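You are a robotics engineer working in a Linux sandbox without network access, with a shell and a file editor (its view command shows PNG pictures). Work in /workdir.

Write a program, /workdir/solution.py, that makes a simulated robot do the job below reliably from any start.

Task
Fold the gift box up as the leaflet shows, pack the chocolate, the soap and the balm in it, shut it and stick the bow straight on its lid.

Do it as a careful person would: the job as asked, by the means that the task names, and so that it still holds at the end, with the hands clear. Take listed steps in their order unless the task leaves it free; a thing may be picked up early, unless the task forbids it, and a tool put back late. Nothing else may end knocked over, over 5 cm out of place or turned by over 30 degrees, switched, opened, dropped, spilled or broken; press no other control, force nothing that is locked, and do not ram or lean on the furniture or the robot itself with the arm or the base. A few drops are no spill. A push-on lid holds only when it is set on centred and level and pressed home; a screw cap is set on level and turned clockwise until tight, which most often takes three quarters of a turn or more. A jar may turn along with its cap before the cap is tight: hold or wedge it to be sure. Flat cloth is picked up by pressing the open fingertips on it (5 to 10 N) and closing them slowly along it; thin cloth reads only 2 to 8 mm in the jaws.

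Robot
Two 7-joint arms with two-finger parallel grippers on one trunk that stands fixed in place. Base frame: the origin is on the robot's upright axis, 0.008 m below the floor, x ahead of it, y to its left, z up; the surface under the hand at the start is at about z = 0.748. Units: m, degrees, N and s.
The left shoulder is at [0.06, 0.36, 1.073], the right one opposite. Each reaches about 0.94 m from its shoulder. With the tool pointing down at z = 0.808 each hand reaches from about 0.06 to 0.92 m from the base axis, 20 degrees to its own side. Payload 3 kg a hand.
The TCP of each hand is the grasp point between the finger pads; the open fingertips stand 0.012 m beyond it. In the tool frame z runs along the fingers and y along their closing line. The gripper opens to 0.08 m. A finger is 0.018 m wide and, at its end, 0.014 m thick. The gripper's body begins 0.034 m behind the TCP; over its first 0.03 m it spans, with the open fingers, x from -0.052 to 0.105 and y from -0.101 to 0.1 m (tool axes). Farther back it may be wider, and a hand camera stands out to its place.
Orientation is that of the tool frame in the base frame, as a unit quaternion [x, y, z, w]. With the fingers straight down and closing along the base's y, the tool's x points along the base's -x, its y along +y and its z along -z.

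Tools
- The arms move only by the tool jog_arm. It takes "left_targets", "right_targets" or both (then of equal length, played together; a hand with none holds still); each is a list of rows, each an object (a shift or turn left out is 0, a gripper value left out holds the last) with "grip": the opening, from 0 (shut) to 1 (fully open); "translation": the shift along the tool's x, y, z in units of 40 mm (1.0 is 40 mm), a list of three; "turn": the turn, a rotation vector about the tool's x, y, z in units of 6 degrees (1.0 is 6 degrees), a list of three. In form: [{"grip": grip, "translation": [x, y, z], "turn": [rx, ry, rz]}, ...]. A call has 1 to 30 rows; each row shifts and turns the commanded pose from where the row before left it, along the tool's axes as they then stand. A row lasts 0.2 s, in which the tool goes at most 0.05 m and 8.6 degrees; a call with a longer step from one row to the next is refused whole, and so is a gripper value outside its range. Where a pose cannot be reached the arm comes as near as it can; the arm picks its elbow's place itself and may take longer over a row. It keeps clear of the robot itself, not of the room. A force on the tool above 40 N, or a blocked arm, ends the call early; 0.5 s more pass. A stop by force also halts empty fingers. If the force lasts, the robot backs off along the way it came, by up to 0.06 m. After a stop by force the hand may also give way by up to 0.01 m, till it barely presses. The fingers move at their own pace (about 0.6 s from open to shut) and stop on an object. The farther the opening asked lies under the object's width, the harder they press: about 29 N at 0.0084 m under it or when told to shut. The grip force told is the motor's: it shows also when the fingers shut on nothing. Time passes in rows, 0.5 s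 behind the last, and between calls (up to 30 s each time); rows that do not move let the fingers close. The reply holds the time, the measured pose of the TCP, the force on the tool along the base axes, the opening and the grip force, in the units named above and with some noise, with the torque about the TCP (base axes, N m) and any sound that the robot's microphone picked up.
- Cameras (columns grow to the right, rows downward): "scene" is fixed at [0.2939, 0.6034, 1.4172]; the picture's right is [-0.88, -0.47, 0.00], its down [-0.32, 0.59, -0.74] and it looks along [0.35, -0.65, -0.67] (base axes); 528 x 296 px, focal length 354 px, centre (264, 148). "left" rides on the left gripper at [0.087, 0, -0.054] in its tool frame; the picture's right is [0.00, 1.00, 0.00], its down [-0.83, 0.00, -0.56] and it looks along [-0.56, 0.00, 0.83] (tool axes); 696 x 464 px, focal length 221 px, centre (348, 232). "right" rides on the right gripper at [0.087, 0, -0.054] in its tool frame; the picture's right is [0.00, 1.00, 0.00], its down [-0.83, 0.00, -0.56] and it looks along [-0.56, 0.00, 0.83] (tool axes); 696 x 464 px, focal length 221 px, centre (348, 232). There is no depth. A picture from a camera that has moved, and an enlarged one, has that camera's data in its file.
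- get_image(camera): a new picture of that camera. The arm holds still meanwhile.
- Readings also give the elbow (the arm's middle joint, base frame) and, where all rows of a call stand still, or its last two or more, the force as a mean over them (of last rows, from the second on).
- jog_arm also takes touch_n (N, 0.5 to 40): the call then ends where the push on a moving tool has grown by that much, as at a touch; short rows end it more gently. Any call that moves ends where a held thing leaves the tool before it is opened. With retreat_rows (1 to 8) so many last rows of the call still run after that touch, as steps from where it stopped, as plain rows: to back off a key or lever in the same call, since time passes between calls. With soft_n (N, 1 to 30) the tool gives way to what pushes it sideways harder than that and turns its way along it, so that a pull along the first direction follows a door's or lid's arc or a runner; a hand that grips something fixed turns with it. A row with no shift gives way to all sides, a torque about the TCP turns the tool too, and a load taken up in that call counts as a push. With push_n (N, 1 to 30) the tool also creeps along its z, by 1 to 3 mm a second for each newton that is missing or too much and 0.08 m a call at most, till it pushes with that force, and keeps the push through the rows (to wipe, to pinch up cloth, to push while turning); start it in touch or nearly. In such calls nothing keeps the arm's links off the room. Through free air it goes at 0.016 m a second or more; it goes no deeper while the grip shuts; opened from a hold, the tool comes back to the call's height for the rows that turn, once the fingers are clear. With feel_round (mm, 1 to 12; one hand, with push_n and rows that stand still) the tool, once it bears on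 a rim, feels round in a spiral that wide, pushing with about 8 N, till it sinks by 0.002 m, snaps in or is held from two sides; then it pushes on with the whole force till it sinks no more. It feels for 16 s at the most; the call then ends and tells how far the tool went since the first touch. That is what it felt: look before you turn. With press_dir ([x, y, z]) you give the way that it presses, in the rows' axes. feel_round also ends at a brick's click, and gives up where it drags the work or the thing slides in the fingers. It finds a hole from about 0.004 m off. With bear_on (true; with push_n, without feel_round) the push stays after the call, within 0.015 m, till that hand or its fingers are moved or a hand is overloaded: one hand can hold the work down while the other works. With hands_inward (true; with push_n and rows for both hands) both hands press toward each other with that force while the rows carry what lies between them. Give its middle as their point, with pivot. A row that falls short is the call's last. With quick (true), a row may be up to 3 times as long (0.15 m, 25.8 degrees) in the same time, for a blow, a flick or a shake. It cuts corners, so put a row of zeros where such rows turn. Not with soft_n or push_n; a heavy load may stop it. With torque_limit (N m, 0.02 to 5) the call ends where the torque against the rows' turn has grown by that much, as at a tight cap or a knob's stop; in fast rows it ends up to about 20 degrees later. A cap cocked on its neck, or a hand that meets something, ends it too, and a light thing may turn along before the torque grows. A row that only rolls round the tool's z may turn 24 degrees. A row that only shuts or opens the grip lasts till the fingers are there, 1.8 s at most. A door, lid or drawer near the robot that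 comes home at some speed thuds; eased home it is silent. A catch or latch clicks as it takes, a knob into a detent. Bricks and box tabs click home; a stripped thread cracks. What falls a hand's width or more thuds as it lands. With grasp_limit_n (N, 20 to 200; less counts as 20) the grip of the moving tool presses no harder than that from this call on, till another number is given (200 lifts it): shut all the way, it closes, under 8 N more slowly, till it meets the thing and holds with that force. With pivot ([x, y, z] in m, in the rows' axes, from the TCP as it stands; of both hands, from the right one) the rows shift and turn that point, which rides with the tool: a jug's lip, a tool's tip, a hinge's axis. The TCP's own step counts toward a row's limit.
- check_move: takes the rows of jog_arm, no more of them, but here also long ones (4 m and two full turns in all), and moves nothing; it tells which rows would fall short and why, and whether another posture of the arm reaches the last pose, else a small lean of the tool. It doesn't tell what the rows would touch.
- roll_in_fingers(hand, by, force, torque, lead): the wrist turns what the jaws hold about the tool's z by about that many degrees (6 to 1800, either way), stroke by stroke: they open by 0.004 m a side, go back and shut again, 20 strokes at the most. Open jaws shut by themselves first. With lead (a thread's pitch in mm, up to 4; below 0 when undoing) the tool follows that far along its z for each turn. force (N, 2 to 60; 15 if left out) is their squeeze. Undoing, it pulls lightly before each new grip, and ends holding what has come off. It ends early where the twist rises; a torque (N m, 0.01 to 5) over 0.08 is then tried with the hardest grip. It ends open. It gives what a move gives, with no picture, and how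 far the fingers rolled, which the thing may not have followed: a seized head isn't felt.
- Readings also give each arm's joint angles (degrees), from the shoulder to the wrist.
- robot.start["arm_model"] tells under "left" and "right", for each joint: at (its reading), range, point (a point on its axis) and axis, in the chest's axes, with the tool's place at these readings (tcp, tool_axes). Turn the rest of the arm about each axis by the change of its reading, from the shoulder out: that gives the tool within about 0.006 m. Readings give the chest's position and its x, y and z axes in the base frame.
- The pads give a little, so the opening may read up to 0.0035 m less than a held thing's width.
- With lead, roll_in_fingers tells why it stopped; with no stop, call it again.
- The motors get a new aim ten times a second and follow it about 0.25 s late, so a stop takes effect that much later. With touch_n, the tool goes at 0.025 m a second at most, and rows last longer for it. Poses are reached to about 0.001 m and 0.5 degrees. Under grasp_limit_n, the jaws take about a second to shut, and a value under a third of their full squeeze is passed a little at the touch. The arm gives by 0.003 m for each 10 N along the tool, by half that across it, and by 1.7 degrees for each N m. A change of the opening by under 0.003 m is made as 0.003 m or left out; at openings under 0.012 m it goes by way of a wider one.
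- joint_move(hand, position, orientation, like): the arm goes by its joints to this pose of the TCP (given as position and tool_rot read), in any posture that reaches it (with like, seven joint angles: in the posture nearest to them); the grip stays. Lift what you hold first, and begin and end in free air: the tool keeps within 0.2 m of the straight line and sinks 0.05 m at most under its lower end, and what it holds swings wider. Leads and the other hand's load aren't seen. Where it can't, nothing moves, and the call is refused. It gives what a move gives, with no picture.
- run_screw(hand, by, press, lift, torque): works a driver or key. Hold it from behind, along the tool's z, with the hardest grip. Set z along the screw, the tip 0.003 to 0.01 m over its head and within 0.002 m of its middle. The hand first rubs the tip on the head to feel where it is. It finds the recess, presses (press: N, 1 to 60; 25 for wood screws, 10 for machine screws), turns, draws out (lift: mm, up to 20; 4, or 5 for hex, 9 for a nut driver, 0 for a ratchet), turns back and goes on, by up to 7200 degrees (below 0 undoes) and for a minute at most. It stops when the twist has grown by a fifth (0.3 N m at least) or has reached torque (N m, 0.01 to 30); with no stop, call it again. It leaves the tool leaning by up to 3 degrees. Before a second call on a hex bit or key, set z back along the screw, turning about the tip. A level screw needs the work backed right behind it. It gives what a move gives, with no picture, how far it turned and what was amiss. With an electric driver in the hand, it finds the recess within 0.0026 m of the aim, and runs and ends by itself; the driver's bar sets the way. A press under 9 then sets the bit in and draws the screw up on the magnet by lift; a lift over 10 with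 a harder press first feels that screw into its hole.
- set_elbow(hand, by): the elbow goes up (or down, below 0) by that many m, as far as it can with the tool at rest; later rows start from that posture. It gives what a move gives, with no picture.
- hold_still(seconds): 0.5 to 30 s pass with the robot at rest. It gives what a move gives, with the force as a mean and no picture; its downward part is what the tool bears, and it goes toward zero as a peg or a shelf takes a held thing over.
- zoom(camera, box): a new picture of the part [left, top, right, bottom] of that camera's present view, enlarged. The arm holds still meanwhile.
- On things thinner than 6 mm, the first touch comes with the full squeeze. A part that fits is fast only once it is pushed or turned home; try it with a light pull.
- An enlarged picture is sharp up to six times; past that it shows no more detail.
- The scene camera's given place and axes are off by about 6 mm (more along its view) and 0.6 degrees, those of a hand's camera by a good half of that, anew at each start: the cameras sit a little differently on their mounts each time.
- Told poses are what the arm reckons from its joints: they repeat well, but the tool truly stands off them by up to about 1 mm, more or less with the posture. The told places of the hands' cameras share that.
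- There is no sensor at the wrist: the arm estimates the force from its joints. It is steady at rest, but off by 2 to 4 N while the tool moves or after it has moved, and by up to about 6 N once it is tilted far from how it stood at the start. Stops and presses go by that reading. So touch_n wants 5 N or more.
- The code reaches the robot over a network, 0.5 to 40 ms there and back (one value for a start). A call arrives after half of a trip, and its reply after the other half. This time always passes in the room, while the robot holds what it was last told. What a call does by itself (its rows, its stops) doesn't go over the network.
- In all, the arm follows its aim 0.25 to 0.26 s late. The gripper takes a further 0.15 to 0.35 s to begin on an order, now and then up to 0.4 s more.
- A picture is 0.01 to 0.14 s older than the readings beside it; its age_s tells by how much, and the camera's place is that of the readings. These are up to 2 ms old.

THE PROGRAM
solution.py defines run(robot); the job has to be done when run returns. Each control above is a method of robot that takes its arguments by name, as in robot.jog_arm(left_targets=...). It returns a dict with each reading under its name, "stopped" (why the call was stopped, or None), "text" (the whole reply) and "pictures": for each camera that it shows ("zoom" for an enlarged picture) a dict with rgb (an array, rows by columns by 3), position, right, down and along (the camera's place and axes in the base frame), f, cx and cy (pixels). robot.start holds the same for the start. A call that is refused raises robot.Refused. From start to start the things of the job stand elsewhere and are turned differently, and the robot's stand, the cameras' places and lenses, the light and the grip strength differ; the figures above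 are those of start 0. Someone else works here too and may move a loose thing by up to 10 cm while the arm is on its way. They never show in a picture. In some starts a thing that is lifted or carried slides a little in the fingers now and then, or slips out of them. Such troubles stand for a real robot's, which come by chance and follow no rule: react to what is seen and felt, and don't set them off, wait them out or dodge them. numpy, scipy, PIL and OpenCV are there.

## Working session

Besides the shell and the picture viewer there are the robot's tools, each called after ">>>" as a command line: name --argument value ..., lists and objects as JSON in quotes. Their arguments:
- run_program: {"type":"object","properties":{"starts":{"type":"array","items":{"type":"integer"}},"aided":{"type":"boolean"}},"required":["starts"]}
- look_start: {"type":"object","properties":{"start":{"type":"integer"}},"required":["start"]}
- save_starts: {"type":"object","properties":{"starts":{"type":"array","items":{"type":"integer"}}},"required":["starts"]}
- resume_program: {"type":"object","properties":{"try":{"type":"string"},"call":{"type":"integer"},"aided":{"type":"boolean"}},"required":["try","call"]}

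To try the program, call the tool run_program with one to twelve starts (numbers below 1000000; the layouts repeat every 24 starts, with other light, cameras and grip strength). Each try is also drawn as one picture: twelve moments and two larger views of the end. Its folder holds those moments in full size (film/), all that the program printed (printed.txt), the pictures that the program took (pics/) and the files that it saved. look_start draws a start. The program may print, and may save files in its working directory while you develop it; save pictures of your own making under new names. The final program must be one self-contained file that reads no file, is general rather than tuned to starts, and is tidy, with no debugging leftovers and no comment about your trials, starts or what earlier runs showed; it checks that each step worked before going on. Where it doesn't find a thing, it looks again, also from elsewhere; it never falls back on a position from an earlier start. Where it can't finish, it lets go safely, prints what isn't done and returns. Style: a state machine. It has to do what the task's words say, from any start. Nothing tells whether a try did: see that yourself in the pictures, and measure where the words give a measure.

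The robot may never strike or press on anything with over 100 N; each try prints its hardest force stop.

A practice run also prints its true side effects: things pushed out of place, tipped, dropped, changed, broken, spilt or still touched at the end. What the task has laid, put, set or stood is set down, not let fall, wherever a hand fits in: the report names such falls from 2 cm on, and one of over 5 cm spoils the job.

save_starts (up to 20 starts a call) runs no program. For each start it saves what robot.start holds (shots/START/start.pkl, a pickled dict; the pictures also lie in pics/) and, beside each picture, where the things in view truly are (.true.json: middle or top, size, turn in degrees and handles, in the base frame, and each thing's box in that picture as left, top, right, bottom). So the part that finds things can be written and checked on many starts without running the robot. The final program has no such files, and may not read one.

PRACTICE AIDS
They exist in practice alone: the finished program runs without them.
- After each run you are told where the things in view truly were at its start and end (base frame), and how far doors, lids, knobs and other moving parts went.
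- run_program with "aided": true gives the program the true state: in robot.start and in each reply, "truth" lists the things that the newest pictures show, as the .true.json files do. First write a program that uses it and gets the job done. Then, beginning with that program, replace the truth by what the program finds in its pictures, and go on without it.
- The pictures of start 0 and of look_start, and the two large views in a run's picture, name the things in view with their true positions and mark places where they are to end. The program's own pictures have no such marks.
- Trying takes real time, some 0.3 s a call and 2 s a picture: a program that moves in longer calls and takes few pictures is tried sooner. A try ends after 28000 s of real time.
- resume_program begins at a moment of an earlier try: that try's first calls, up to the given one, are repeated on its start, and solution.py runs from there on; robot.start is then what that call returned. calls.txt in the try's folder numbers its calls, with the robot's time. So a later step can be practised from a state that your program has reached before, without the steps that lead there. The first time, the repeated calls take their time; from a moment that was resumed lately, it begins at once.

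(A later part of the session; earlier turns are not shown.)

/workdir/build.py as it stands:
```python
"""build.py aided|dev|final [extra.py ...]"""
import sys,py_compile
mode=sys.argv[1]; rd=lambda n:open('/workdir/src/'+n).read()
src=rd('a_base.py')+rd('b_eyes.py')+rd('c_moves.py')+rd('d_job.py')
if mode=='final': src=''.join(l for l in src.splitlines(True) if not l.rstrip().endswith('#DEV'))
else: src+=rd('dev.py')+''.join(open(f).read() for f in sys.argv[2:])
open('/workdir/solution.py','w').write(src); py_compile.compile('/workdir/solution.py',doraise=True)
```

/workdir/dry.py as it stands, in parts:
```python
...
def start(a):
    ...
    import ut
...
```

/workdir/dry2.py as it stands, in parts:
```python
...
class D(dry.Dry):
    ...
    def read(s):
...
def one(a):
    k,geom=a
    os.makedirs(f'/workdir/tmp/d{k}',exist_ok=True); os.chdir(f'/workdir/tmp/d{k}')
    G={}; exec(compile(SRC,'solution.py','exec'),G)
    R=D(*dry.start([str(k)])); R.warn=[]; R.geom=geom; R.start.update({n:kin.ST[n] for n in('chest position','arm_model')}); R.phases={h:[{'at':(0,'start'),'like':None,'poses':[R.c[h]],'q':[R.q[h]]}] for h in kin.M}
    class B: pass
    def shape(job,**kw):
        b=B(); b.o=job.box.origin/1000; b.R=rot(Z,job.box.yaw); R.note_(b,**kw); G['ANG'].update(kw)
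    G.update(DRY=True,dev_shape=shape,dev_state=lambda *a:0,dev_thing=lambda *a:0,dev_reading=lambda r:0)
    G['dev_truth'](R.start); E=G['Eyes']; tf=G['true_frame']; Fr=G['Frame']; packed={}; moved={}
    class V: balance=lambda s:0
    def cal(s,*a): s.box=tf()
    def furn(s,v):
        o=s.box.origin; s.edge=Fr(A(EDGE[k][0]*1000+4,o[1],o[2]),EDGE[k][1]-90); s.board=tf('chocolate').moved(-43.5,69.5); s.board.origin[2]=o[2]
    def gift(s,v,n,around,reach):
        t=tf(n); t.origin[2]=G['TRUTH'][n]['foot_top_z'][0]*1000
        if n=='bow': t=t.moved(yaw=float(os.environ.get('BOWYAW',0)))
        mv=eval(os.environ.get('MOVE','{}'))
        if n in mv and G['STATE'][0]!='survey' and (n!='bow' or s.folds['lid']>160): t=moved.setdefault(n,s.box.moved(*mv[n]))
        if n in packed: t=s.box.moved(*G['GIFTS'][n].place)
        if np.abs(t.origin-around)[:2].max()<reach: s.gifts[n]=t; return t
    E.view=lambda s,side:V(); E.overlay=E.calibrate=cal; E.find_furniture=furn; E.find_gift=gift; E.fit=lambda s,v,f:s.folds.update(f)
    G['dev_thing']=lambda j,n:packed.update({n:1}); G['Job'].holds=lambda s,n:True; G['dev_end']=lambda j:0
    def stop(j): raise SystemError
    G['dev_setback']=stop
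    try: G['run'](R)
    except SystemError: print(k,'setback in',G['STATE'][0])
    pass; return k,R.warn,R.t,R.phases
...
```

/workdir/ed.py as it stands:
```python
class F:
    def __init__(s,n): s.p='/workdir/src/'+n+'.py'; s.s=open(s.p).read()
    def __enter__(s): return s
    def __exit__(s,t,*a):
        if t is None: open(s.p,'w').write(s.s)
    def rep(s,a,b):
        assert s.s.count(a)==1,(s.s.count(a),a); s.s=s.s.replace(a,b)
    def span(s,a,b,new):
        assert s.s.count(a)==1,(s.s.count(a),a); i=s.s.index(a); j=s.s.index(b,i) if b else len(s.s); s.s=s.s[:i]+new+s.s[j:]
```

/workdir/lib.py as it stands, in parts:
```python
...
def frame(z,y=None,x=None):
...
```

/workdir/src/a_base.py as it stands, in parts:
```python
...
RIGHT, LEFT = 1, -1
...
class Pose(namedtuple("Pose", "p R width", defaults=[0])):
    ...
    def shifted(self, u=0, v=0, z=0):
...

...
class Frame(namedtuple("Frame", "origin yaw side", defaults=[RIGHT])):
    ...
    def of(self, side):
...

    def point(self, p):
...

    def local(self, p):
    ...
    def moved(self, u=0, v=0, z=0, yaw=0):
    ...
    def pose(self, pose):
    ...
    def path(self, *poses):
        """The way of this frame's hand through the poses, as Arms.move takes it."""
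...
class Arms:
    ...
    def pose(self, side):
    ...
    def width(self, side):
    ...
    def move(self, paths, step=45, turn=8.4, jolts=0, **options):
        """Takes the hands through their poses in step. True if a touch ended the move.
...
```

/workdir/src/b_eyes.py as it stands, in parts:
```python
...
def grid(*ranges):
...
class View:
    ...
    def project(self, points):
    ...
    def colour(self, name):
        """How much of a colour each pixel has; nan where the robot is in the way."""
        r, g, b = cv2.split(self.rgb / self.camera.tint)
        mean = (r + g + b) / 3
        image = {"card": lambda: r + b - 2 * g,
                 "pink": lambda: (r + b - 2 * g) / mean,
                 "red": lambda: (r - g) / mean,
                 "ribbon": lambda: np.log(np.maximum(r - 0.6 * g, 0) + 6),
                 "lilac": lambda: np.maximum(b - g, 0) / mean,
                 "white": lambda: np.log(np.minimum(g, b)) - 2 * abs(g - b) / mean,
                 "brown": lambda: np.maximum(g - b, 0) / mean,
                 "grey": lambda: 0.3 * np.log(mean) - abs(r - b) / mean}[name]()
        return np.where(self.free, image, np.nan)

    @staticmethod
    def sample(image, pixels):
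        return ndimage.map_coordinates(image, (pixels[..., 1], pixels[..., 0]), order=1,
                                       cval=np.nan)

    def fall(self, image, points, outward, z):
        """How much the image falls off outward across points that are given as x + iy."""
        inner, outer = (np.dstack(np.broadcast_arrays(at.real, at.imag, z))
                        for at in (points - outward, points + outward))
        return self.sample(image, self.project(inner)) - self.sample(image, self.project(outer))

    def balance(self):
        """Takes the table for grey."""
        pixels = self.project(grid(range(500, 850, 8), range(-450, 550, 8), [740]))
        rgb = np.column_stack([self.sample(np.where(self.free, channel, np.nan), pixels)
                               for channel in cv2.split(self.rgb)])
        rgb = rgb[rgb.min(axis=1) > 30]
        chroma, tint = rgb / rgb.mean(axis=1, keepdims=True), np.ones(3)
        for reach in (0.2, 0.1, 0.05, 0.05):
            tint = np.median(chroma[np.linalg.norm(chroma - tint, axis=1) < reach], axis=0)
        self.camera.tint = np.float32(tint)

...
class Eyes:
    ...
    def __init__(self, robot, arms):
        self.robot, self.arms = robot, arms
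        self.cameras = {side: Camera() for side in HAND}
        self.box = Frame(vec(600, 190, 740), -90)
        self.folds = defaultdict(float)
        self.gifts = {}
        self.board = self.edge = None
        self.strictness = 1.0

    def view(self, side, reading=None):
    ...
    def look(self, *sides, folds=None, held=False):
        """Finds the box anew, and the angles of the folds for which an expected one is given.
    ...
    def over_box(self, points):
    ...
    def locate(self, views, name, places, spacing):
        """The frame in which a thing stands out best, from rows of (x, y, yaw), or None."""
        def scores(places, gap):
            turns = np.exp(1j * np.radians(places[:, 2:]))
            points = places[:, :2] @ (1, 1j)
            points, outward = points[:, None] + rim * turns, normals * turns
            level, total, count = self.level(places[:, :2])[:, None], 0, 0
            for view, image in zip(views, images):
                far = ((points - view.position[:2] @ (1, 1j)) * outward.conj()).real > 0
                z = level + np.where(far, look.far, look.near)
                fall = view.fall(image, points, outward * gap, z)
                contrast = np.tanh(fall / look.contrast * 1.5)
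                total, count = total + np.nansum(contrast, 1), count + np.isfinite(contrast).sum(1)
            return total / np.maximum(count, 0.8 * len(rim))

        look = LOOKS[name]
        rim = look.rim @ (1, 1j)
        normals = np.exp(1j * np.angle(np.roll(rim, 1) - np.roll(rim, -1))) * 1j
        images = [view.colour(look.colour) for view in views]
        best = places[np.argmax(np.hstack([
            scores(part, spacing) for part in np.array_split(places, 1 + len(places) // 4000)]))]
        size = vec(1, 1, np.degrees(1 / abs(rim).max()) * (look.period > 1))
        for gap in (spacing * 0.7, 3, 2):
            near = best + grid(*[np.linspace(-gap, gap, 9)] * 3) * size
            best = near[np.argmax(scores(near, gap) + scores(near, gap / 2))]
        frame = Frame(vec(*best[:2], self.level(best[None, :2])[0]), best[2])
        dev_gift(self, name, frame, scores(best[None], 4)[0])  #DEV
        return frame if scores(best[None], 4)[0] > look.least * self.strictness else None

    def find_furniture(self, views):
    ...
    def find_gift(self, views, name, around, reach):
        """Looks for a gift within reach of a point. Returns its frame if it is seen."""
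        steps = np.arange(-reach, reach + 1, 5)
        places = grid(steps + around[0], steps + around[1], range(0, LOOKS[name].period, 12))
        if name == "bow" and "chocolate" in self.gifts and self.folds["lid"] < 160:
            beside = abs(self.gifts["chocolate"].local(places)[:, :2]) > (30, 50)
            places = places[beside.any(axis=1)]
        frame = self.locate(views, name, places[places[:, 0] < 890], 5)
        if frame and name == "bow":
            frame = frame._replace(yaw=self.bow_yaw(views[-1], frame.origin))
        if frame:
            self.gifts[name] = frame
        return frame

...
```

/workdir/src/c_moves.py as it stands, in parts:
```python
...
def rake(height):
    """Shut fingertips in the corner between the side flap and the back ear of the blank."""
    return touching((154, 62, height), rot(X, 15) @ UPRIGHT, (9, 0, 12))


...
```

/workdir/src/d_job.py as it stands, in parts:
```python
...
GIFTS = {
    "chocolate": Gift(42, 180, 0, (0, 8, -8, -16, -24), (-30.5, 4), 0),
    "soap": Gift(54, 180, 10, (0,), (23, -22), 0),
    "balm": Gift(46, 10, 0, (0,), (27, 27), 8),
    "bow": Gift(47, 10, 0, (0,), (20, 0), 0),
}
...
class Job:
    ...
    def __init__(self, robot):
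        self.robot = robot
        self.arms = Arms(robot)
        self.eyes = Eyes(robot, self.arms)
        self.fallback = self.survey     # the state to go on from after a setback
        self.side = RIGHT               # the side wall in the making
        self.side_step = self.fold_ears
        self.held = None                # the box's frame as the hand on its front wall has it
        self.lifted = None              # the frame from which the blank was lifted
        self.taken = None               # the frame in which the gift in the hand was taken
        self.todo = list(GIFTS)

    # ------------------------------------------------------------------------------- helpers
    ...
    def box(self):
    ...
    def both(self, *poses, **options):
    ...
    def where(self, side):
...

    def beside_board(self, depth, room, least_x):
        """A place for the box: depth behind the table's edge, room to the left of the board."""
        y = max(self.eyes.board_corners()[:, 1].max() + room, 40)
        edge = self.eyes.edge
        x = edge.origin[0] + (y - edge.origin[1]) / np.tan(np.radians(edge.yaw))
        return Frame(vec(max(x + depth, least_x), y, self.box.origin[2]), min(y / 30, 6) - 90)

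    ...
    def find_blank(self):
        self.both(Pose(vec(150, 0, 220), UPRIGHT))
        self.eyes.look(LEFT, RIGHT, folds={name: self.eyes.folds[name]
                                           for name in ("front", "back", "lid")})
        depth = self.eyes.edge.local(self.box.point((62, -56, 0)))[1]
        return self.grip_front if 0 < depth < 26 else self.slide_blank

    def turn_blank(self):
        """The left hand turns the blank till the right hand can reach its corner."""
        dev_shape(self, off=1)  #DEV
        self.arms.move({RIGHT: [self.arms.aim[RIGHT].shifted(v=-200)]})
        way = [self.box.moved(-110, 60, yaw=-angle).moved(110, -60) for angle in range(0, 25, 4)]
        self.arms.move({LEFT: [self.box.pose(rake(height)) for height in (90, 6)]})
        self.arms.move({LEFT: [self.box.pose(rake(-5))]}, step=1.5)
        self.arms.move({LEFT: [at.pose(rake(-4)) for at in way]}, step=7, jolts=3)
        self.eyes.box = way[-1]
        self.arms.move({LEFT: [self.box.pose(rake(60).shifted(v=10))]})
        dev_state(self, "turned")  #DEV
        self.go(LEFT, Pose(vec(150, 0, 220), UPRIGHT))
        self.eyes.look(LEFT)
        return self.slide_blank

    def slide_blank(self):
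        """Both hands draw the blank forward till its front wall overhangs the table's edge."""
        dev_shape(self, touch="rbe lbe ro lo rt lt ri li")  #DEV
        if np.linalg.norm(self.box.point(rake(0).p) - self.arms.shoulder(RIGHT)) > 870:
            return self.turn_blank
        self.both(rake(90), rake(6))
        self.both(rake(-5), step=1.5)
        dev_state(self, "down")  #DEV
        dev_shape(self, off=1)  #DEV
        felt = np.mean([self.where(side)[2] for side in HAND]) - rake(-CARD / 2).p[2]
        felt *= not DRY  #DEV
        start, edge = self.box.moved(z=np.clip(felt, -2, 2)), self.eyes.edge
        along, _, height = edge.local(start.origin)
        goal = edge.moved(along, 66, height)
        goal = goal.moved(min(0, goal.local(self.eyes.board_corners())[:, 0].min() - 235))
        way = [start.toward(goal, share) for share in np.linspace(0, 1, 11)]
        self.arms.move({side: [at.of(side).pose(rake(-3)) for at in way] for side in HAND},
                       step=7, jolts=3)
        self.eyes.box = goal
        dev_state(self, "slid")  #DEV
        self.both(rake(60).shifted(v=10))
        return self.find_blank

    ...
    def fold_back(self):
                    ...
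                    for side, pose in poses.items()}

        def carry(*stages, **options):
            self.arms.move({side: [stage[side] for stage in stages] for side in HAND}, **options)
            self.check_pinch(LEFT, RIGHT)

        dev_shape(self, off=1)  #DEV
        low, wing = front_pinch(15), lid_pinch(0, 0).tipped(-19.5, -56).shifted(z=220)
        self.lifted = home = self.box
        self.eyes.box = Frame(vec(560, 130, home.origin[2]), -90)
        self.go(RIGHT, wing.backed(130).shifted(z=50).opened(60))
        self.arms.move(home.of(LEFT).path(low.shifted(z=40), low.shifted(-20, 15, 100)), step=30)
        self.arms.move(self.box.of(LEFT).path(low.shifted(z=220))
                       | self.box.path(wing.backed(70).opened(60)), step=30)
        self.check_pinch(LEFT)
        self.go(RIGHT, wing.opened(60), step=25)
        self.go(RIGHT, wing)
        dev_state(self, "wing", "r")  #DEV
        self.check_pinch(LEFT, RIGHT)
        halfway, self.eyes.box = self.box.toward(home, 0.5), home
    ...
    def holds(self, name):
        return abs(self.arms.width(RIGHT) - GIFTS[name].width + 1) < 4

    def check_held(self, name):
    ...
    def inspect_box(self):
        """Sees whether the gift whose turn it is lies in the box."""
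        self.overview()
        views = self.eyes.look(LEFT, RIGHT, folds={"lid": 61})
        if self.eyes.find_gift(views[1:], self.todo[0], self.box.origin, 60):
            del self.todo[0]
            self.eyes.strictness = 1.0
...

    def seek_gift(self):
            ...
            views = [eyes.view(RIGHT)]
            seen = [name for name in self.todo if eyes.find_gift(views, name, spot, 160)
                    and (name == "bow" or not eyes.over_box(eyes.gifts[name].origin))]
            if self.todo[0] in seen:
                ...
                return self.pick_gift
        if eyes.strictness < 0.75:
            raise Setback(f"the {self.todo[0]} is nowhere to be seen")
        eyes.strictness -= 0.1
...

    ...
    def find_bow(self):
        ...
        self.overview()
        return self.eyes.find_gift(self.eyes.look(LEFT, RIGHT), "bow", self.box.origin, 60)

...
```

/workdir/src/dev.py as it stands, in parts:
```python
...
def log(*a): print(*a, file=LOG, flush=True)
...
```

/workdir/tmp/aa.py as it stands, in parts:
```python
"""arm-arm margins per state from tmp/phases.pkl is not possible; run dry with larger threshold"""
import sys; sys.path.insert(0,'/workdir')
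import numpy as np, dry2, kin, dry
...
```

```bash
cd /workdir && cat > tmp/e.py <<'E'
import sys; sys.path.insert(0,'/workdir')
from ed import F
with F('b_eyes') as f:
    f.span('''    def balance(self):''','''        rgb = rgb[rgb.min''','''    def colours(self, points):
        """Red, green and blue where the points are seen."""
        pixels = self.project(points)
        return np.column_stack([self.sample(np.where(self.free, channel, np.nan), pixels)
                                for channel in cv2.split(self.rgb)])

    def balance(self):
        """Takes the table for grey."""
        rgb = self.colours(grid(range(500, 850, 8), range(-450, 550, 8), [740]))
''')
    f.rep('''        self.strictness = 1.0
''','''        self.bare_floor = None
        self.strictness = 1.0
''')
    f.rep('''        return frame if scores(best[None], 4)[0] > look.least * self.strictness else None
''','''        least = look.least * (1 if self.over_box(frame.origin) else self.strictness)
        return frame if scores(best[None], 4)[0] > least else None
''')
    f.rep('''        """Looks for a gift within reach of a point. Returns its frame if it is seen."""''','''        """The frame of a gift, if it is seen near a point, and like it in the box or outside."""''')
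    f.rep('''        if name == "bow" and "chocolate" in''','''        places = places[self.over_box(places) == self.over_box(around)]
        if name == "bow" and "chocolate" in''')
    f.rep('''    @staticmethod
    def bow_yaw''','''    def covered(self, view):
        """How much of the box's floor has changed its hue since it was first seen, in mm²."""
        floor = self.box.point(grid(range(-70, 71, 2), range(-44, 49, 2), [8]))
        hue = np.log(view.colours(floor))
        hue -= hue.mean(axis=1, keepdims=True)
        if self.bare_floor is None:
            self.bare_floor = hue
        return 4 * np.sum(np.linalg.norm(hue - self.bare_floor, axis=1) > 0.2)

    @staticmethod
    def bow_yaw'''.replace('How much of','The area of').replace("floor has changed","floor that has changed").replace(', in mm²',''))
with F('c_moves') as f:
    f.rep('"""Shut fingertips in the corner between the side flap and the back ear of the blank."""','"""Shut fingertips behind the side flap of the blank."""')
    f.rep("(154, 62, height)","(170, 60, height)")
with F('d_job') as f:
    f.rep('''        self.todo = list(GIFTS)
''','''        self.covered = 0                # the area of the box's floor that is covered by gifts
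        self.todo = list(GIFTS)
''')
    f.span('''        views = self.eyes.look(LEFT, RIGHT, folds={"lid": 61})''','''            del self.todo[0]''','''        view = self.eyes.look(LEFT, RIGHT, folds={"lid": 61})[1]
        before, self.covered = self.covered, self.eyes.covered(view)
        log("  covered", self.covered)  #DEV
        seen = self.eyes.find_gift([view], self.todo[0], self.box.origin, 80)
        if seen or self.covered > before + 500:
''')
    f.rep('''eyes.find_gift(views, name, spot, 160)
                    and (name == "bow" or not eyes.over_box(eyes.gifts[name].origin))]''','''eyes.find_gift(views, name, spot, 160)]''')
    f.rep("strictness < 0.75","strictness < 0.65")
    f.rep('"bow", self.box.origin, 60)','"bow", self.box.origin, 80)')
    f.rep('''        return abs(self.arms.width(RIGHT) - GIFTS[name].width + 1) < 4
''','''        """Whether the jaws are on a gift's sides, or on the faces of one that stood on edge."""
        return any(abs(self.arms.width(RIGHT) - width) < 4 for width in (GIFTS[name].width - 1, 16))
''')
    f.rep(".min() - 235))",".min() - 245))")
    f.rep("        self.both(rake(60).shifted(v=10))\n","        self.both(rake(1).shifted(u=5, v=8), rake(60).shifted(u=5, v=10), jolts=1)\n")
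    f.rep("self.arms.move({LEFT: [self.box.pose(rake(60).shifted(v=10))]})","self.arms.move({LEFT: [self.box.pose(rake(height).shifted(v=10)) for height in (1, 60)]})")
    f.rep('''        depth = self.eyes.edge.local(self.box.point((62, -56, 0)))[1]
        return self.grip_front if 0 < depth < 26 else self.slide_blank
''','''        return self.grip_front if self.depth() < 26 else self.slide_blank
''')
    f.rep('''    def beside_board(''','''    def depth(self):
        """How far behind the table's edge the front wall's crease lies."""
        return self.eyes.edge.local(self.box.point((62, -56, 0)))[1]

    def beside_board(''')
    f.rep("self.lifted = home = self.box\n","start = self.box\n        self.lifted = home = start.moved(v=max(10 - self.depth(), 0))\n")
    f.rep("self.arms.move(home.of(LEFT).path(low.shifted(z=40)","self.arms.move(start.of(LEFT).path(low.shifted(z=40)")
s=open('/workdir/dry2.py').read().replace("E.view=lambda","E.covered=lambda s,v:0; E.view=lambda"); open('/workdir/dry2.py','w').write(s)
E
python3 tmp/e.py; python3 dry2.py;  python3 tmp/aa.py 0 6 19 13 15 17 | awk '$1<300'; grep -l turn_blank tmp/d*/log.txt; grep -n "def turn_blank" -A14 src/d_job.py | grep -v DEV
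```

```text
154 grip_front lJ5:6(s7 x1)
155 grip_front lJ5:6(s7 x1)
177 fold_back lJ5:7(s7 x1)
189 fold_back rJ2:3(s2 x12) rJ7:0(s10 x5)
195 fold_back rJ2:5(s2 x9) rJ7:6(s10 x2)
203 fold_back lJ5:6(s7 x1)
239 hold_front lJ5:7(s1 x4)
240 hold_front lJ5:6(s1 x13)
241 hold_front lJ5:6(s1 x13)
592 fold_wings rJ2:8(s2 x1)
593 fold_wings rJ2:5(s2 x14)
594 fold_wings rJ2:5(s2 x14)
598 fold_wings rJ2:7(s2 x1)
t 435
231 hold_front elbow 6@y40 7@y40 7@y40
tmp/d13/log.txt
tmp/d15/log.txt
tmp/d18/log.txt
110:    def turn_blank(self):
111-        """The left hand turns the blank till the right hand can reach its corner."""
113-        self.arms.move({RIGHT: [self.arms.aim[RIGHT].shifted(v=-200)]})
114-        way = [self.box.moved(-110, 60, yaw=-angle).moved(110, -60) for angle in range(0, 25, 4)]
115-        self.arms.move({LEFT: [self.box.pose(rake(height)) for height in (90, 6)]})
116-        self.arms.move({LEFT: [self.box.pose(rake(-5))]}, step=1.5)
117-        self.arms.move({LEFT: [at.pose(rake(-4)) for at in way]}, step=7, jolts=3)
118-        self.eyes.box = way[-1]
119-        self.arms.move({LEFT: [self.box.pose(rake(height).shifted(v=10)) for height in (1, 60)]})
121-        self.go(LEFT, Pose(vec(150, 0, 220), UPRIGHT))
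122-        self.eyes.look(LEFT)
123-        return self.slide_blank
124-
```

```bash
cd /workdir && python3 build.py dev
```

```text
(no output)
```

>>> run_program --starts '[85,87,90,91,92,93,94,95,96,97,98,99]' --aided true

```text
start 85: the program ran to its end; ended at 549 s after 327 calls; force stops 3, the hardest at 40 N; side effects: none; picture: runs/070_start85/film.png
truly, at the start (base frame, m): gift box middle [0.629, 0.231, 0.738], turned -62.0 degrees; chocolate middle [0.596, -0.168, 0.753], turned -96.0 degrees; gift box inside top [0.633, 0.232, 0.739], turned -62.0 degrees; soap middle [0.591, -0.081, 0.754], turned -96.0 degrees; balm middle [0.685, -0.091, 0.753], turned -96.0 degrees; bow middle [0.752, -0.172, 0.756], turned -96.0 degrees; gift box left outer wall middle [0.575, 0.333, 0.738], turned to 0.0 degrees (shut 90.0, open 0.0); gift box left wall top middle [0.559, 0.361, 0.738], turned to -0.0 degrees (shut 90.0, open 0.0); gift box left back ear middle [0.653, 0.366, 0.738], turned to 0.0 degrees (shut 90.0, open 0.0); gift box back wall middle [0.705, 0.271, 0.738], turned to -0.0 degrees (shut 90.0, open 0.0); gift box left front ear middle [0.504, 0.286, 0.738], turned to 0.0 degrees (shut 90.0, open 0.0); gift box left inner wall middle [0.544, 0.389, 0.738], turned to 0.0 degrees (shut 90.0, open 0.0); gift box front wall middle [0.554, 0.19, 0.738], turned to 0.0 degrees (shut 90.0, open 0.0); gift board middle [0.671, -0.133, 0.741], turned -96.0 degrees; gift box left lid wing middle [0.734, 0.4, 0.738], turned to 0.0 degrees (shut 90.0, open 0.0); gift box lid middle [0.78, 0.311, 0.738], turned to 0.0 degrees (shut 90.0, open 0.0)
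truly, at the end (base frame, m): bow middle [0.563, 0.15, 0.808], turned -88.0 degrees; gift board middle [0.671, -0.133, 0.741], turned -96.0 degrees; gift box left wall top middle [0.559, 0.254, 0.798], turned to 90.1 degrees (shut 90.0, open 0.0); gift box right wall top middle [0.566, 0.087, 0.798], turned to 91.0 degrees (shut 90.0, open 0.0); gift box left outer wall middle [0.559, 0.256, 0.768], turned to 89.6 degrees (shut 90.0, open 0.0); gift box right outer wall middle [0.566, 0.084, 0.768], turned to 89.6 degrees (shut 90.0, open 0.0); gift box left lid wing middle [0.559, 0.248, 0.773], turned to 88.1 degrees (shut 90.0, open 0.0); gift box right lid wing middle [0.565, 0.092, 0.773], turned to 88.4 degrees (shut 90.0, open 0.0); gift box left inner wall middle [0.559, 0.252, 0.768], turned to 90.0 degrees (shut 90.0, open 0.0); gift box right inner wall middle [0.566, 0.089, 0.768], turned to 89.0 degrees (shut 90.0, open 0.0); gift box lid middle [0.563, 0.17, 0.796], turned to 91.5 degrees (shut 90.0, open 0.0); gift box front wall middle [0.506, 0.168, 0.767], turned to 89.4 degrees (shut 90.0, open 0.0); gift box tuck flap middle [0.508, 0.168, 0.767], turned to 88.1 degrees (shut 90.0, open 0.0); gift box back wall middle [0.618, 0.173, 0.768], turned to 90.7 degrees (shut 90.0, open 0.0)
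truly, parts that move: gift box left outer wall turns from 90 (shut) to 0 (open) degrees: 0 at the start, -1.6 to 90.4 on the way, 89.6 at the end; gift box left wall top turns from 90 (shut) to 0 (open) degrees: -0 at the start, -0 to 103.1 on the way, 90.1 at the end; gift box left back ear turns from 90 (shut) to 0 (open) degrees: 0 at the start, -1.1 to 148.7 on the way, 89.5 at the end; gift box back wall turns from 90 (shut) to 0 (open) degrees: -0 at the start, -1.2 to 141.7 on the way, 90.7 at the end; gift box left front ear turns from 90 (shut) to 0 (open) degrees: 0 at the start, 0 to 137.6 on the way, 89.5 at the end; gift box left inner wall turns from 90 (shut) to 0 (open) degrees: 0 at the start, 0 to 100.3 on the way, 90 at the end; gift box front wall turns from 90 (shut) to 0 (open) degrees: 0 at the start, -3.9 to 90 on the way, 89.4 at the end; gift box left lid wing turns from 90 (shut) to 0 (open) degrees: 0 at the start, -0.2 to 113.1 on the way, 88.1 at the end

start 87: the program ran to its end; ended at 552 s after 324 calls; force stops 0; side effects: none; picture: runs/070_start87/film.png
truly, at the start (base frame, m): gift box middle [0.627, 0.254, 0.745], turned -68.0 degrees; chocolate middle [0.611, -0.157, 0.76], turned -93.0 degrees; gift box inside top [0.631, 0.256, 0.746], turned -68.0 degrees; soap middle [0.601, -0.071, 0.761], turned -93.0 degrees; balm middle [0.696, -0.076, 0.76], turned -93.0 degrees; bow middle [0.767, -0.153, 0.763], turned -93.0 degrees; gift board middle [0.683, -0.118, 0.748], turned -93.0 degrees; gift box left front ear middle [0.508, 0.322, 0.745], turned to -0.0 degrees (shut 90.0, open 0.0); gift box front wall middle [0.548, 0.222, 0.745], turned to 0.0 degrees (shut 90.0, open 0.0); gift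 box left outer wall middle [0.583, 0.362, 0.745], turned to -0.0 degrees (shut 90.0, open 0.0); gift box left wall top middle [0.571, 0.391, 0.745], turned to 0.0 degrees (shut 90.0, open 0.0); gift box left inner wall middle [0.559, 0.421, 0.745], turned to 0.0 degrees (shut 90.0, open 0.0); gift box left back ear middle [0.664, 0.386, 0.745], turned to 0.0 degrees (shut 90.0, open 0.0); gift box right front ear middle [0.59, 0.122, 0.745], turned to -0.0 degrees (shut 90.0, open 0.0); gift box back wall middle [0.707, 0.287, 0.745], turned to -0.0 degrees (shut 90.0, open 0.0); gift box right inner wall middle [0.695, 0.088, 0.745], turned to 0.0 degrees (shut 90.0, open 0.0)
truly, at the end (base frame, m): bow middle [0.567, 0.159, 0.815], turned -87.0 degrees; gift board middle [0.683, -0.118, 0.748], turned -93.0 degrees; gift box left wall top middle [0.562, 0.262, 0.805], turned to 90.1 degrees (shut 90.0, open 0.0); gift box right wall top middle [0.572, 0.095, 0.805], turned to 90.0 degrees (shut 90.0, open 0.0); gift box left outer wall middle [0.562, 0.264, 0.775], turned to 89.6 degrees (shut 90.0, open 0.0); gift box right outer wall middle [0.572, 0.092, 0.775], turned to 89.6 degrees (shut 90.0, open 0.0); gift box left lid wing middle [0.562, 0.256, 0.78], turned to 88.1 degrees (shut 90.0, open 0.0); gift box right lid wing middle [0.571, 0.1, 0.78], turned to 88.4 degrees (shut 90.0, open 0.0); gift box left inner wall middle [0.562, 0.259, 0.775], turned to 90.0 degrees (shut 90.0, open 0.0); gift box right inner wall middle [0.571, 0.097, 0.775], turned to 90.0 degrees (shut 90.0, open 0.0); gift box lid middle [0.567, 0.178, 0.803], turned to 91.5 degrees (shut 90.0, open 0.0); gift box front wall middle [0.51, 0.175, 0.775], turned to 89.4 degrees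 (shut 90.0, open 0.0); gift box back wall middle [0.622, 0.181, 0.775], turned to 90.7 degrees (shut 90.0, open 0.0)
truly, parts that move: gift box left front ear turns from 90 (shut) to 0 (open) degrees: -0 at the start, -0 to 137.4 on the way, 89.5 at the end; gift box front wall turns from 90 (shut) to 0 (open) degrees: 0 at the start, -3.9 to 90.2 on the way, 89.4 at the end; gift box left outer wall turns from 90 (shut) to 0 (open) degrees: -0 at the start, -1.2 to 90.4 on the way, 89.6 at the end; gift box left wall top turns from 90 (shut) to 0 (open) degrees: 0 at the start, 0 to 103.5 on the way, 90.1 at the end; gift box left inner wall turns from 90 (shut) to 0 (open) degrees: 0 at the start, 0 to 101.2 on the way, 90 at the end; gift box left back ear turns from 90 (shut) to 0 (open) degrees: 0 at the start, -1.1 to 145.6 on the way, 89.5 at the end; gift box right front ear turns from 90 (shut) to 0 (open) degrees: -0 at the start, -0 to 137.6 on the way, 89.5 at the end; gift box back wall turns from 90 (shut) to 0 (open) degrees: -0 at the start, -1.2 to 141.5 on the way, 90.7 at the end

start 90: the program ran to its end; ended at 546 s after 321 calls; force stops 1, the hardest at 40 N; side effects: none; picture: runs/070_start90/film.png
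truly, at the start (base frame, m): gift box middle [0.65, 0.252, 0.75], turned -67.0 degrees; chocolate middle [0.776, -0.073, 0.765], turned 77.0 degrees; gift box inside top [0.653, 0.254, 0.751], turned -67.0 degrees; soap middle [0.771, -0.16, 0.766], turned 77.0 degrees; balm middle [0.679, -0.139, 0.766], turned 77.0 degrees; bow middle [0.622, -0.051, 0.769], turned 77.0 degrees; gift box left front ear middle [0.529, 0.318, 0.75], turned to -0.0 degrees (shut 90.0, open 0.0); gift box front wall middle [0.571, 0.218, 0.75], turned to 0.0 degrees (shut 90.0, open 0.0); gift box left outer wall middle [0.604, 0.358, 0.75], turned to -0.0 degrees (shut 90.0, open 0.0); gift box left wall top middle [0.591, 0.388, 0.75], turned to 0.0 degrees (shut 90.0, open 0.0); gift box left inner wall middle [0.578, 0.417, 0.75], turned to 0.0 degrees (shut 90.0, open 0.0); gift box right front ear middle [0.615, 0.119, 0.75], turned to -0.0 degrees (shut 90.0, open 0.0); gift box left back ear middle [0.684, 0.385, 0.75], turned to 0.0 degrees (shut 90.0, open 0.0); gift box back wall middle [0.729, 0.286, 0.75], turned to -0.0 degrees (shut 90.0, open 0.0); gift box right outer wall middle [0.695, 0.145, 0.75], turned to -0.0 degrees (shut 90.0, open 0.0); gift box right wall top middle [0.708, 0.116, 0.75], turned to 0.0 degrees (shut 90.0, open 0.0)
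truly, at the end (base frame, m): bow middle [0.555, 0.162, 0.821], turned -86.0 degrees; gift box left wall top middle [0.548, 0.266, 0.81], turned to 90.2 degrees (shut 90.0, open 0.0); gift box right wall top middle [0.56, 0.099, 0.81], turned to 90.8 degrees (shut 90.0, open 0.0); gift board middle [0.698, -0.1, 0.753], turned 77.0 degrees; gift box left outer wall middle [0.548, 0.268, 0.781], turned to 89.6 degrees (shut 90.0, open 0.0); gift box right outer wall middle [0.56, 0.097, 0.781], turned to 89.6 degrees (shut 90.0, open 0.0); gift box left lid wing middle [0.548, 0.26, 0.786], turned to 88.5 degrees (shut 90.0, open 0.0); gift box right lid wing middle [0.559, 0.104, 0.786], turned to 88.4 degrees (shut 90.0, open 0.0); gift box left inner wall middle [0.548, 0.263, 0.781], turned to 89.6 degrees (shut 90.0, open 0.0); gift box right inner wall middle [0.56, 0.101, 0.781], turned to 89.1 degrees (shut 90.0, open 0.0); gift box lid middle [0.554, 0.182, 0.808], turned to 91.5 degrees (shut 90.0, open 0.0); gift box front wall middle [0.498, 0.178, 0.78], turned to 89.3 degrees (shut 90.0, open 0.0); gift box tuck flap middle [0.5, 0.178, 0.779], turned to 88.0 degrees (shut 90.0, open 0.0)
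truly, parts that move: gift box left front ear turns from 90 (shut) to 0 (open) degrees: -0 at the start, -0 to 137.7 on the way, 89.5 at the end; gift box front wall turns from 90 (shut) to 0 (open) degrees: 0 at the start, -4.2 to 90 on the way, 89.3 at the end; gift box left outer wall turns from 90 (shut) to 0 (open) degrees: -0 at the start, -1.3 to 90.4 on the way, 89.6 at the end; gift box left wall top turns from 90 (shut) to 0 (open) degrees: 0 at the start, -0.1 to 103.5 on the way, 90.2 at the end; gift box left inner wall turns from 90 (shut) to 0 (open) degrees: 0 at the start, 0 to 102.7 on the way, 89.6 at the end; gift box right front ear turns from 90 (shut) to 0 (open) degrees: -0 at the start, -0 to 136.9 on the way, 89.5 at the end; gift box left back ear turns from 90 (shut) to 0 (open) degrees: 0 at the start, -1.1 to 148 on the way, 89.5 at the end; gift box back wall turns from 90 (shut) to 0 (open) degrees: -0 at the start, -0.8 to 141.6 on the way, 90.7 at the end

start 91: the program ran to its end; ended at 611 s after 378 calls; force stops 1, the hardest at 40 N; side effects: none; picture: runs/070_start91/film.png
truly, at the start (base frame, m): gift box middle [0.6, 0.074, 0.75], turned -84.0 degrees; chocolate middle [0.636, -0.328, 0.765], turned -71.0 degrees; gift box inside top [0.604, 0.075, 0.751], turned -84.0 degrees; soap middle [0.594, -0.251, 0.766], turned -71.0 degrees; balm middle [0.684, -0.221, 0.765], turned -71.0 degrees; bow middle [0.779, -0.266, 0.768], turned -71.0 degrees; gift box left front ear middle [0.505, 0.173, 0.75], turned to -0.0 degrees (shut 90.0, open 0.0); gift box front wall middle [0.515, 0.065, 0.75], turned to 0.0 degrees (shut 90.0, open 0.0); gift box left outer wall middle [0.588, 0.19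, 0.75], turned to -0.0 degrees (shut 90.0, open 0.0); gift box left wall top middle [0.584, 0.222, 0.75], turned to 0.0 degrees (shut 90.0, open 0.0); gift box left inner wall middle [0.581, 0.254, 0.75], turned to 0.0 degrees (shut 90.0, open 0.0); gift board middle [0.689, -0.265, 0.753], turned -71.0 degrees; gift box left back ear middle [0.673, 0.191, 0.75], turned to 0.0 degrees (shut 90.0, open 0.0); gift box right inner wall middle [0.619, -0.105, 0.75], turned to 0.0 degrees (shut 90.0, open 0.0); gift box right front ear middle [0.528, -0.042, 0.75], turned to -0.0 degrees (shut 90.0, open 0.0); gift box back wall middle [0.686, 0.083, 0.75], turned to -0.0 degrees (shut 90.0, open 0.0)
truly, at the end (base frame, m): bow middle [0.564, 0.019, 0.82], turned -89.0 degrees; gift box left wall top middle [0.559, 0.123, 0.81], turned to 89.6 degrees (shut 90.0, open 0.0); gift box right wall top middle [0.567, -0.045, 0.81], turned to 91.3 degrees (shut 90.0, open 0.0); gift board middle [0.689, -0.266, 0.753], turned -72.0 degrees; gift box left outer wall middle [0.559, 0.125, 0.78], turned to 89.6 degrees (shut 90.0, open 0.0); gift box right outer wall middle [0.568, -0.047, 0.78], turned to 89.6 degrees (shut 90.0, open 0.0); gift box left lid wing middle [0.559, 0.117, 0.785], turned to 88.1 degrees (shut 90.0, open 0.0); gift box left inner wall middle [0.559, 0.12, 0.78], turned to 90.5 degrees (shut 90.0, open 0.0); gift box right lid wing middle [0.567, -0.039, 0.785], turned to 88.3 degrees (shut 90.0, open 0.0); gift box right inner wall middle [0.567, -0.042, 0.78], turned to 88.7 degrees (shut 90.0, open 0.0); gift box lid middle [0.564, 0.039, 0.808], turned to 91.5 degrees (shut 90.0, open 0.0); gift box front wall middle [0.507, 0.036, 0.78], turned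 to 89.4 degrees (shut 90.0, open 0.0); gift box tuck flap middle [0.509, 0.036, 0.779], turned to 88.1 degrees (shut 90.0, open 0.0); gift box back wall middle [0.619, 0.042, 0.78], turned to 90.7 degrees (shut 90.0, open 0.0)
truly, parts that move: gift box left front ear turns from 90 (shut) to 0 (open) degrees: -0 at the start, -0 to 137.3 on the way, 89.5 at the end; gift box front wall turns from 90 (shut) to 0 (open) degrees: 0 at the start, -4.1 to 90.4 on the way, 89.4 at the end; gift box left outer wall turns from 90 (shut) to 0 (open) degrees: -0 at the start, -1.6 to 90.4 on the way, 89.6 at the end; gift box left wall top turns from 90 (shut) to 0 (open) degrees: 0 at the start, 0 to 103.7 on the way, 89.6 at the end; gift box left inner wall turns from 90 (shut) to 0 (open) degrees: 0 at the start, 0 to 99.5 on the way, 90.5 at the end; gift box left back ear turns from 90 (shut) to 0 (open) degrees: 0 at the start, -1.1 to 149.7 on the way, 89.5 at the end; gift box right inner wall turns from 90 (shut) to 0 (open) degrees: 0 at the start, 0 to 106.1 on the way, 88.7 at the end; gift box right front ear turns from 90 (shut) to 0 (open) degrees: -0 at the start, -0 to 137.6 on the way, 89.5 at the end
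pick_gift: the chocolate is not in the hand
pick_gift: the fingers met something beside the soap

start 92: the program ran to its end; ended at 579 s after 343 calls; force stops 0; side effects: none; picture: runs/070_start92/film.png
truly, at the start (base frame, m): gift box middle [0.624, 0.213, 0.748], turned -89.0 degrees; chocolate middle [0.641, -0.172, 0.763], turned -83.0 degrees; gift box inside top [0.628, 0.213, 0.749], turned -89.0 degrees; soap middle [0.615, -0.088, 0.764], turned -83.0 degrees; balm middle [0.71, -0.076, 0.763], turned -83.0 degrees; bow middle [0.793, -0.14, 0.766], turned -83.0 degrees; gift box left front ear middle [0.537, 0.319, 0.748], turned to -0.0 degrees (shut 90.0, open 0.0); gift box front wall middle [0.538, 0.211, 0.748], turned to 0.0 degrees (shut 90.0, open 0.0); gift box left outer wall middle [0.621, 0.329, 0.748], turned to -0.0 degrees (shut 90.0, open 0.0); gift box left wall top middle [0.62, 0.361, 0.748], turned to 0.0 degrees (shut 90.0, open 0.0); gift box left inner wall middle [0.619, 0.393, 0.748], turned to 0.0 degrees (shut 90.0, open 0.0); gift box left back ear middle [0.706, 0.323, 0.748], turned to 0.0 degrees (shut 90.0, open 0.0); gift box back wall middle [0.71, 0.215, 0.748], turned to -0.0 degrees (shut 90.0, open 0.0); gift box right front ear middle [0.542, 0.103, 0.748], turned to -0.0 degrees (shut 90.0, open 0.0); gift box right outer wall middle [0.627, 0.097, 0.748], turned to -0.0 degrees (shut 90.0, open 0.0); gift box right wall top middle [0.628, 0.065, 0.748], turned to 0.0 degrees (shut 90.0, open 0.0)
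truly, at the end (base frame, m): bow middle [0.558, 0.14, 0.818], turned -81.0 degrees; gift box left wall top middle [0.544, 0.239, 0.808], turned to 90.8 degrees (shut 90.0, open 0.0); gift box right wall top middle [0.569, 0.074, 0.808], turned to 90.9 degrees (shut 90.0, open 0.0); gift board middle [0.705, -0.12, 0.751], turned -83.0 degrees; gift box left outer wall middle [0.543, 0.241, 0.778], turned to 89.6 degrees (shut 90.0, open 0.0); gift box left lid wing middle [0.544, 0.234, 0.783], turned to 88.1 degrees (shut 90.0, open 0.0); gift box right outer wall middle [0.569, 0.071, 0.778], turned to 89.6 degrees (shut 90.0, open 0.0); gift box left inner wall middle [0.544, 0.237, 0.778], turned to 89.4 degrees (shut 90.0, open 0.0); gift box right lid wing middle [0.568, 0.079, 0.783], turned to 88.4 degrees (shut 90.0, open 0.0); gift box right inner wall middle [0.569, 0.076, 0.778], turned to 89.0 degrees (shut 90.0, open 0.0); gift box lid middle [0.557, 0.156, 0.806], turned to 91.5 degrees (shut 90.0, open 0.0); gift box front wall middle [0.501, 0.148, 0.777], turned to 89.4 degrees (shut 90.0, open 0.0); gift box back wall middle [0.611, 0.165, 0.778], turned to 90.7 degrees (shut 90.0, open 0.0)
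truly, parts that move: gift box left front ear turns from 90 (shut) to 0 (open) degrees: -0 at the start, -0 to 137.6 on the way, 89.5 at the end; gift box front wall turns from 90 (shut) to 0 (open) degrees: 0 at the start, -4.1 to 90.6 on the way, 89.4 at the end; gift box left outer wall turns from 90 (shut) to 0 (open) degrees: -0 at the start, -1.5 to 90.4 on the way, 89.6 at the end; gift box left wall top turns from 90 (shut) to 0 (open) degrees: 0 at the start, 0 to 103.9 on the way, 90.8 at the end; gift box left inner wall turns from 90 (shut) to 0 (open) degrees: 0 at the start, 0 to 102.9 on the way, 89.4 at the end; gift box left back ear turns from 90 (shut) to 0 (open) degrees: 0 at the start, -1.1 to 148.3 on the way, 89.5 at the end; gift box back wall turns from 90 (shut) to 0 (open) degrees: -0 at the start, -0.7 to 142 on the way, 90.7 at the end; gift box right front ear turns from 90 (shut) to 0 (open) degrees: -0 at the start, -0 to 137.6 on the way, 89.5 at the end

start 93: the program ran to its end; ended at 530 s after 317 calls; force stops 0; side effects: none; picture: runs/070_start93/film.png
truly, at the start (base frame, m): gift box middle [0.58, 0.16, 0.747], turned -86.0 degrees; chocolate middle [0.63, -0.193, 0.762], turned -82.0 degrees; gift box inside top [0.584, 0.16, 0.748], turned -86.0 degrees; soap middle [0.603, -0.11, 0.763], turned -82.0 degrees; balm middle [0.697, -0.097, 0.763], turned -82.0 degrees; bow middle [0.781, -0.159, 0.766], turned -82.0 degrees; gift board middle [0.693, -0.141, 0.75], turned -82.0 degrees; gift box right inner wall middle [0.591, -0.02, 0.747], turned to 0.0 degrees (shut 90.0, open 0.0); gift box left outer wall middle [0.573, 0.276, 0.747], turned to -0.0 degrees (shut 90.0, open 0.0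); gift box left wall top middle [0.571, 0.308, 0.747], turned to 0.0 degrees (shut 90.0, open 0.0); gift box left back ear middle [0.658, 0.273, 0.747], turned to 0.0 degrees (shut 90.0, open 0.0); gift box left inner wall middle [0.569, 0.34, 0.747], turned to 0.0 degrees (shut 90.0, open 0.0); gift box right wall top middle [0.589, 0.012, 0.747], turned to 0.0 degrees (shut 90.0, open 0.0); gift box left front ear middle [0.489, 0.262, 0.747], turned to -0.0 degrees (shut 90.0, open 0.0); gift box back wall middle [0.666, 0.165, 0.747], turned to -0.0 degrees (shut 90.0, open 0.0); gift box left lid wing middle [0.746, 0.27, 0.747], turned to 0.0 degrees (shut 90.0, open 0.0)
truly, at the end (base frame, m): bow middle [0.566, 0.1, 0.818], turned -83.0 degrees; gift board middle [0.693, -0.141, 0.75], turned -82.0 degrees; gift box left wall top middle [0.556, 0.203, 0.807], turned to 90.6 degrees (shut 90.0, open 0.0); gift box right wall top middle [0.575, 0.037, 0.807], turned to 90.0 degrees (shut 90.0, open 0.0); gift box left outer wall middle [0.556, 0.205, 0.778], turned to 89.6 degrees (shut 90.0, open 0.0); gift box right outer wall middle [0.575, 0.034, 0.778], turned to 89.6 degrees (shut 90.0, open 0.0); gift box left lid wing middle [0.556, 0.197, 0.783], turned to 88.1 degrees (shut 90.0, open 0.0); gift box right lid wing middle [0.574, 0.042, 0.783], turned to 88.3 degrees (shut 90.0, open 0.0); gift box left inner wall middle [0.556, 0.201, 0.778], turned to 89.5 degrees (shut 90.0, open 0.0); gift box right inner wall middle [0.574, 0.039, 0.778], turned to 90.0 degrees (shut 90.0, open 0.0); gift box lid middle [0.566, 0.12, 0.805], turned to 91.5 degrees (shut 90.0, open 0.0); gift box front wall middle [0.509, 0.113, 0.777], turned to 89.3 degrees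 (shut 90.0, open 0.0); gift box tuck flap middle [0.512, 0.114, 0.776], turned to 88.0 degrees (shut 90.0, open 0.0); gift box back wall middle [0.621, 0.126, 0.777], turned to 90.7 degrees (shut 90.0, open 0.0)
truly, parts that move: gift box right inner wall turns from 90 (shut) to 0 (open) degrees: 0 at the start, 0 to 106 on the way, 90 at the end; gift box left outer wall turns from 90 (shut) to 0 (open) degrees: -0 at the start, -1.5 to 90.4 on the way, 89.6 at the end; gift box left wall top turns from 90 (shut) to 0 (open) degrees: 0 at the start, 0 to 103.9 on the way, 90.6 at the end; gift box left back ear turns from 90 (shut) to 0 (open) degrees: 0 at the start, -1.1 to 147.6 on the way, 89.5 at the end; gift box left inner wall turns from 90 (shut) to 0 (open) degrees: 0 at the start, 0 to 102.3 on the way, 89.5 at the end; gift box right wall top turns from 90 (shut) to 0 (open) degrees: 0 at the start, 0 to 103 on the way, 90 at the end; gift box left front ear turns from 90 (shut) to 0 (open) degrees: -0 at the start, -0 to 137.8 on the way, 89.5 at the end; gift box back wall turns from 90 (shut) to 0 (open) degrees: -0 at the start, -0.7 to 141.6 on the way, 90.7 at the end

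start 94: the program ran to its end; ended at 542 s after 322 calls; force stops 0; side effects: none; picture: runs/070_start94/film.png
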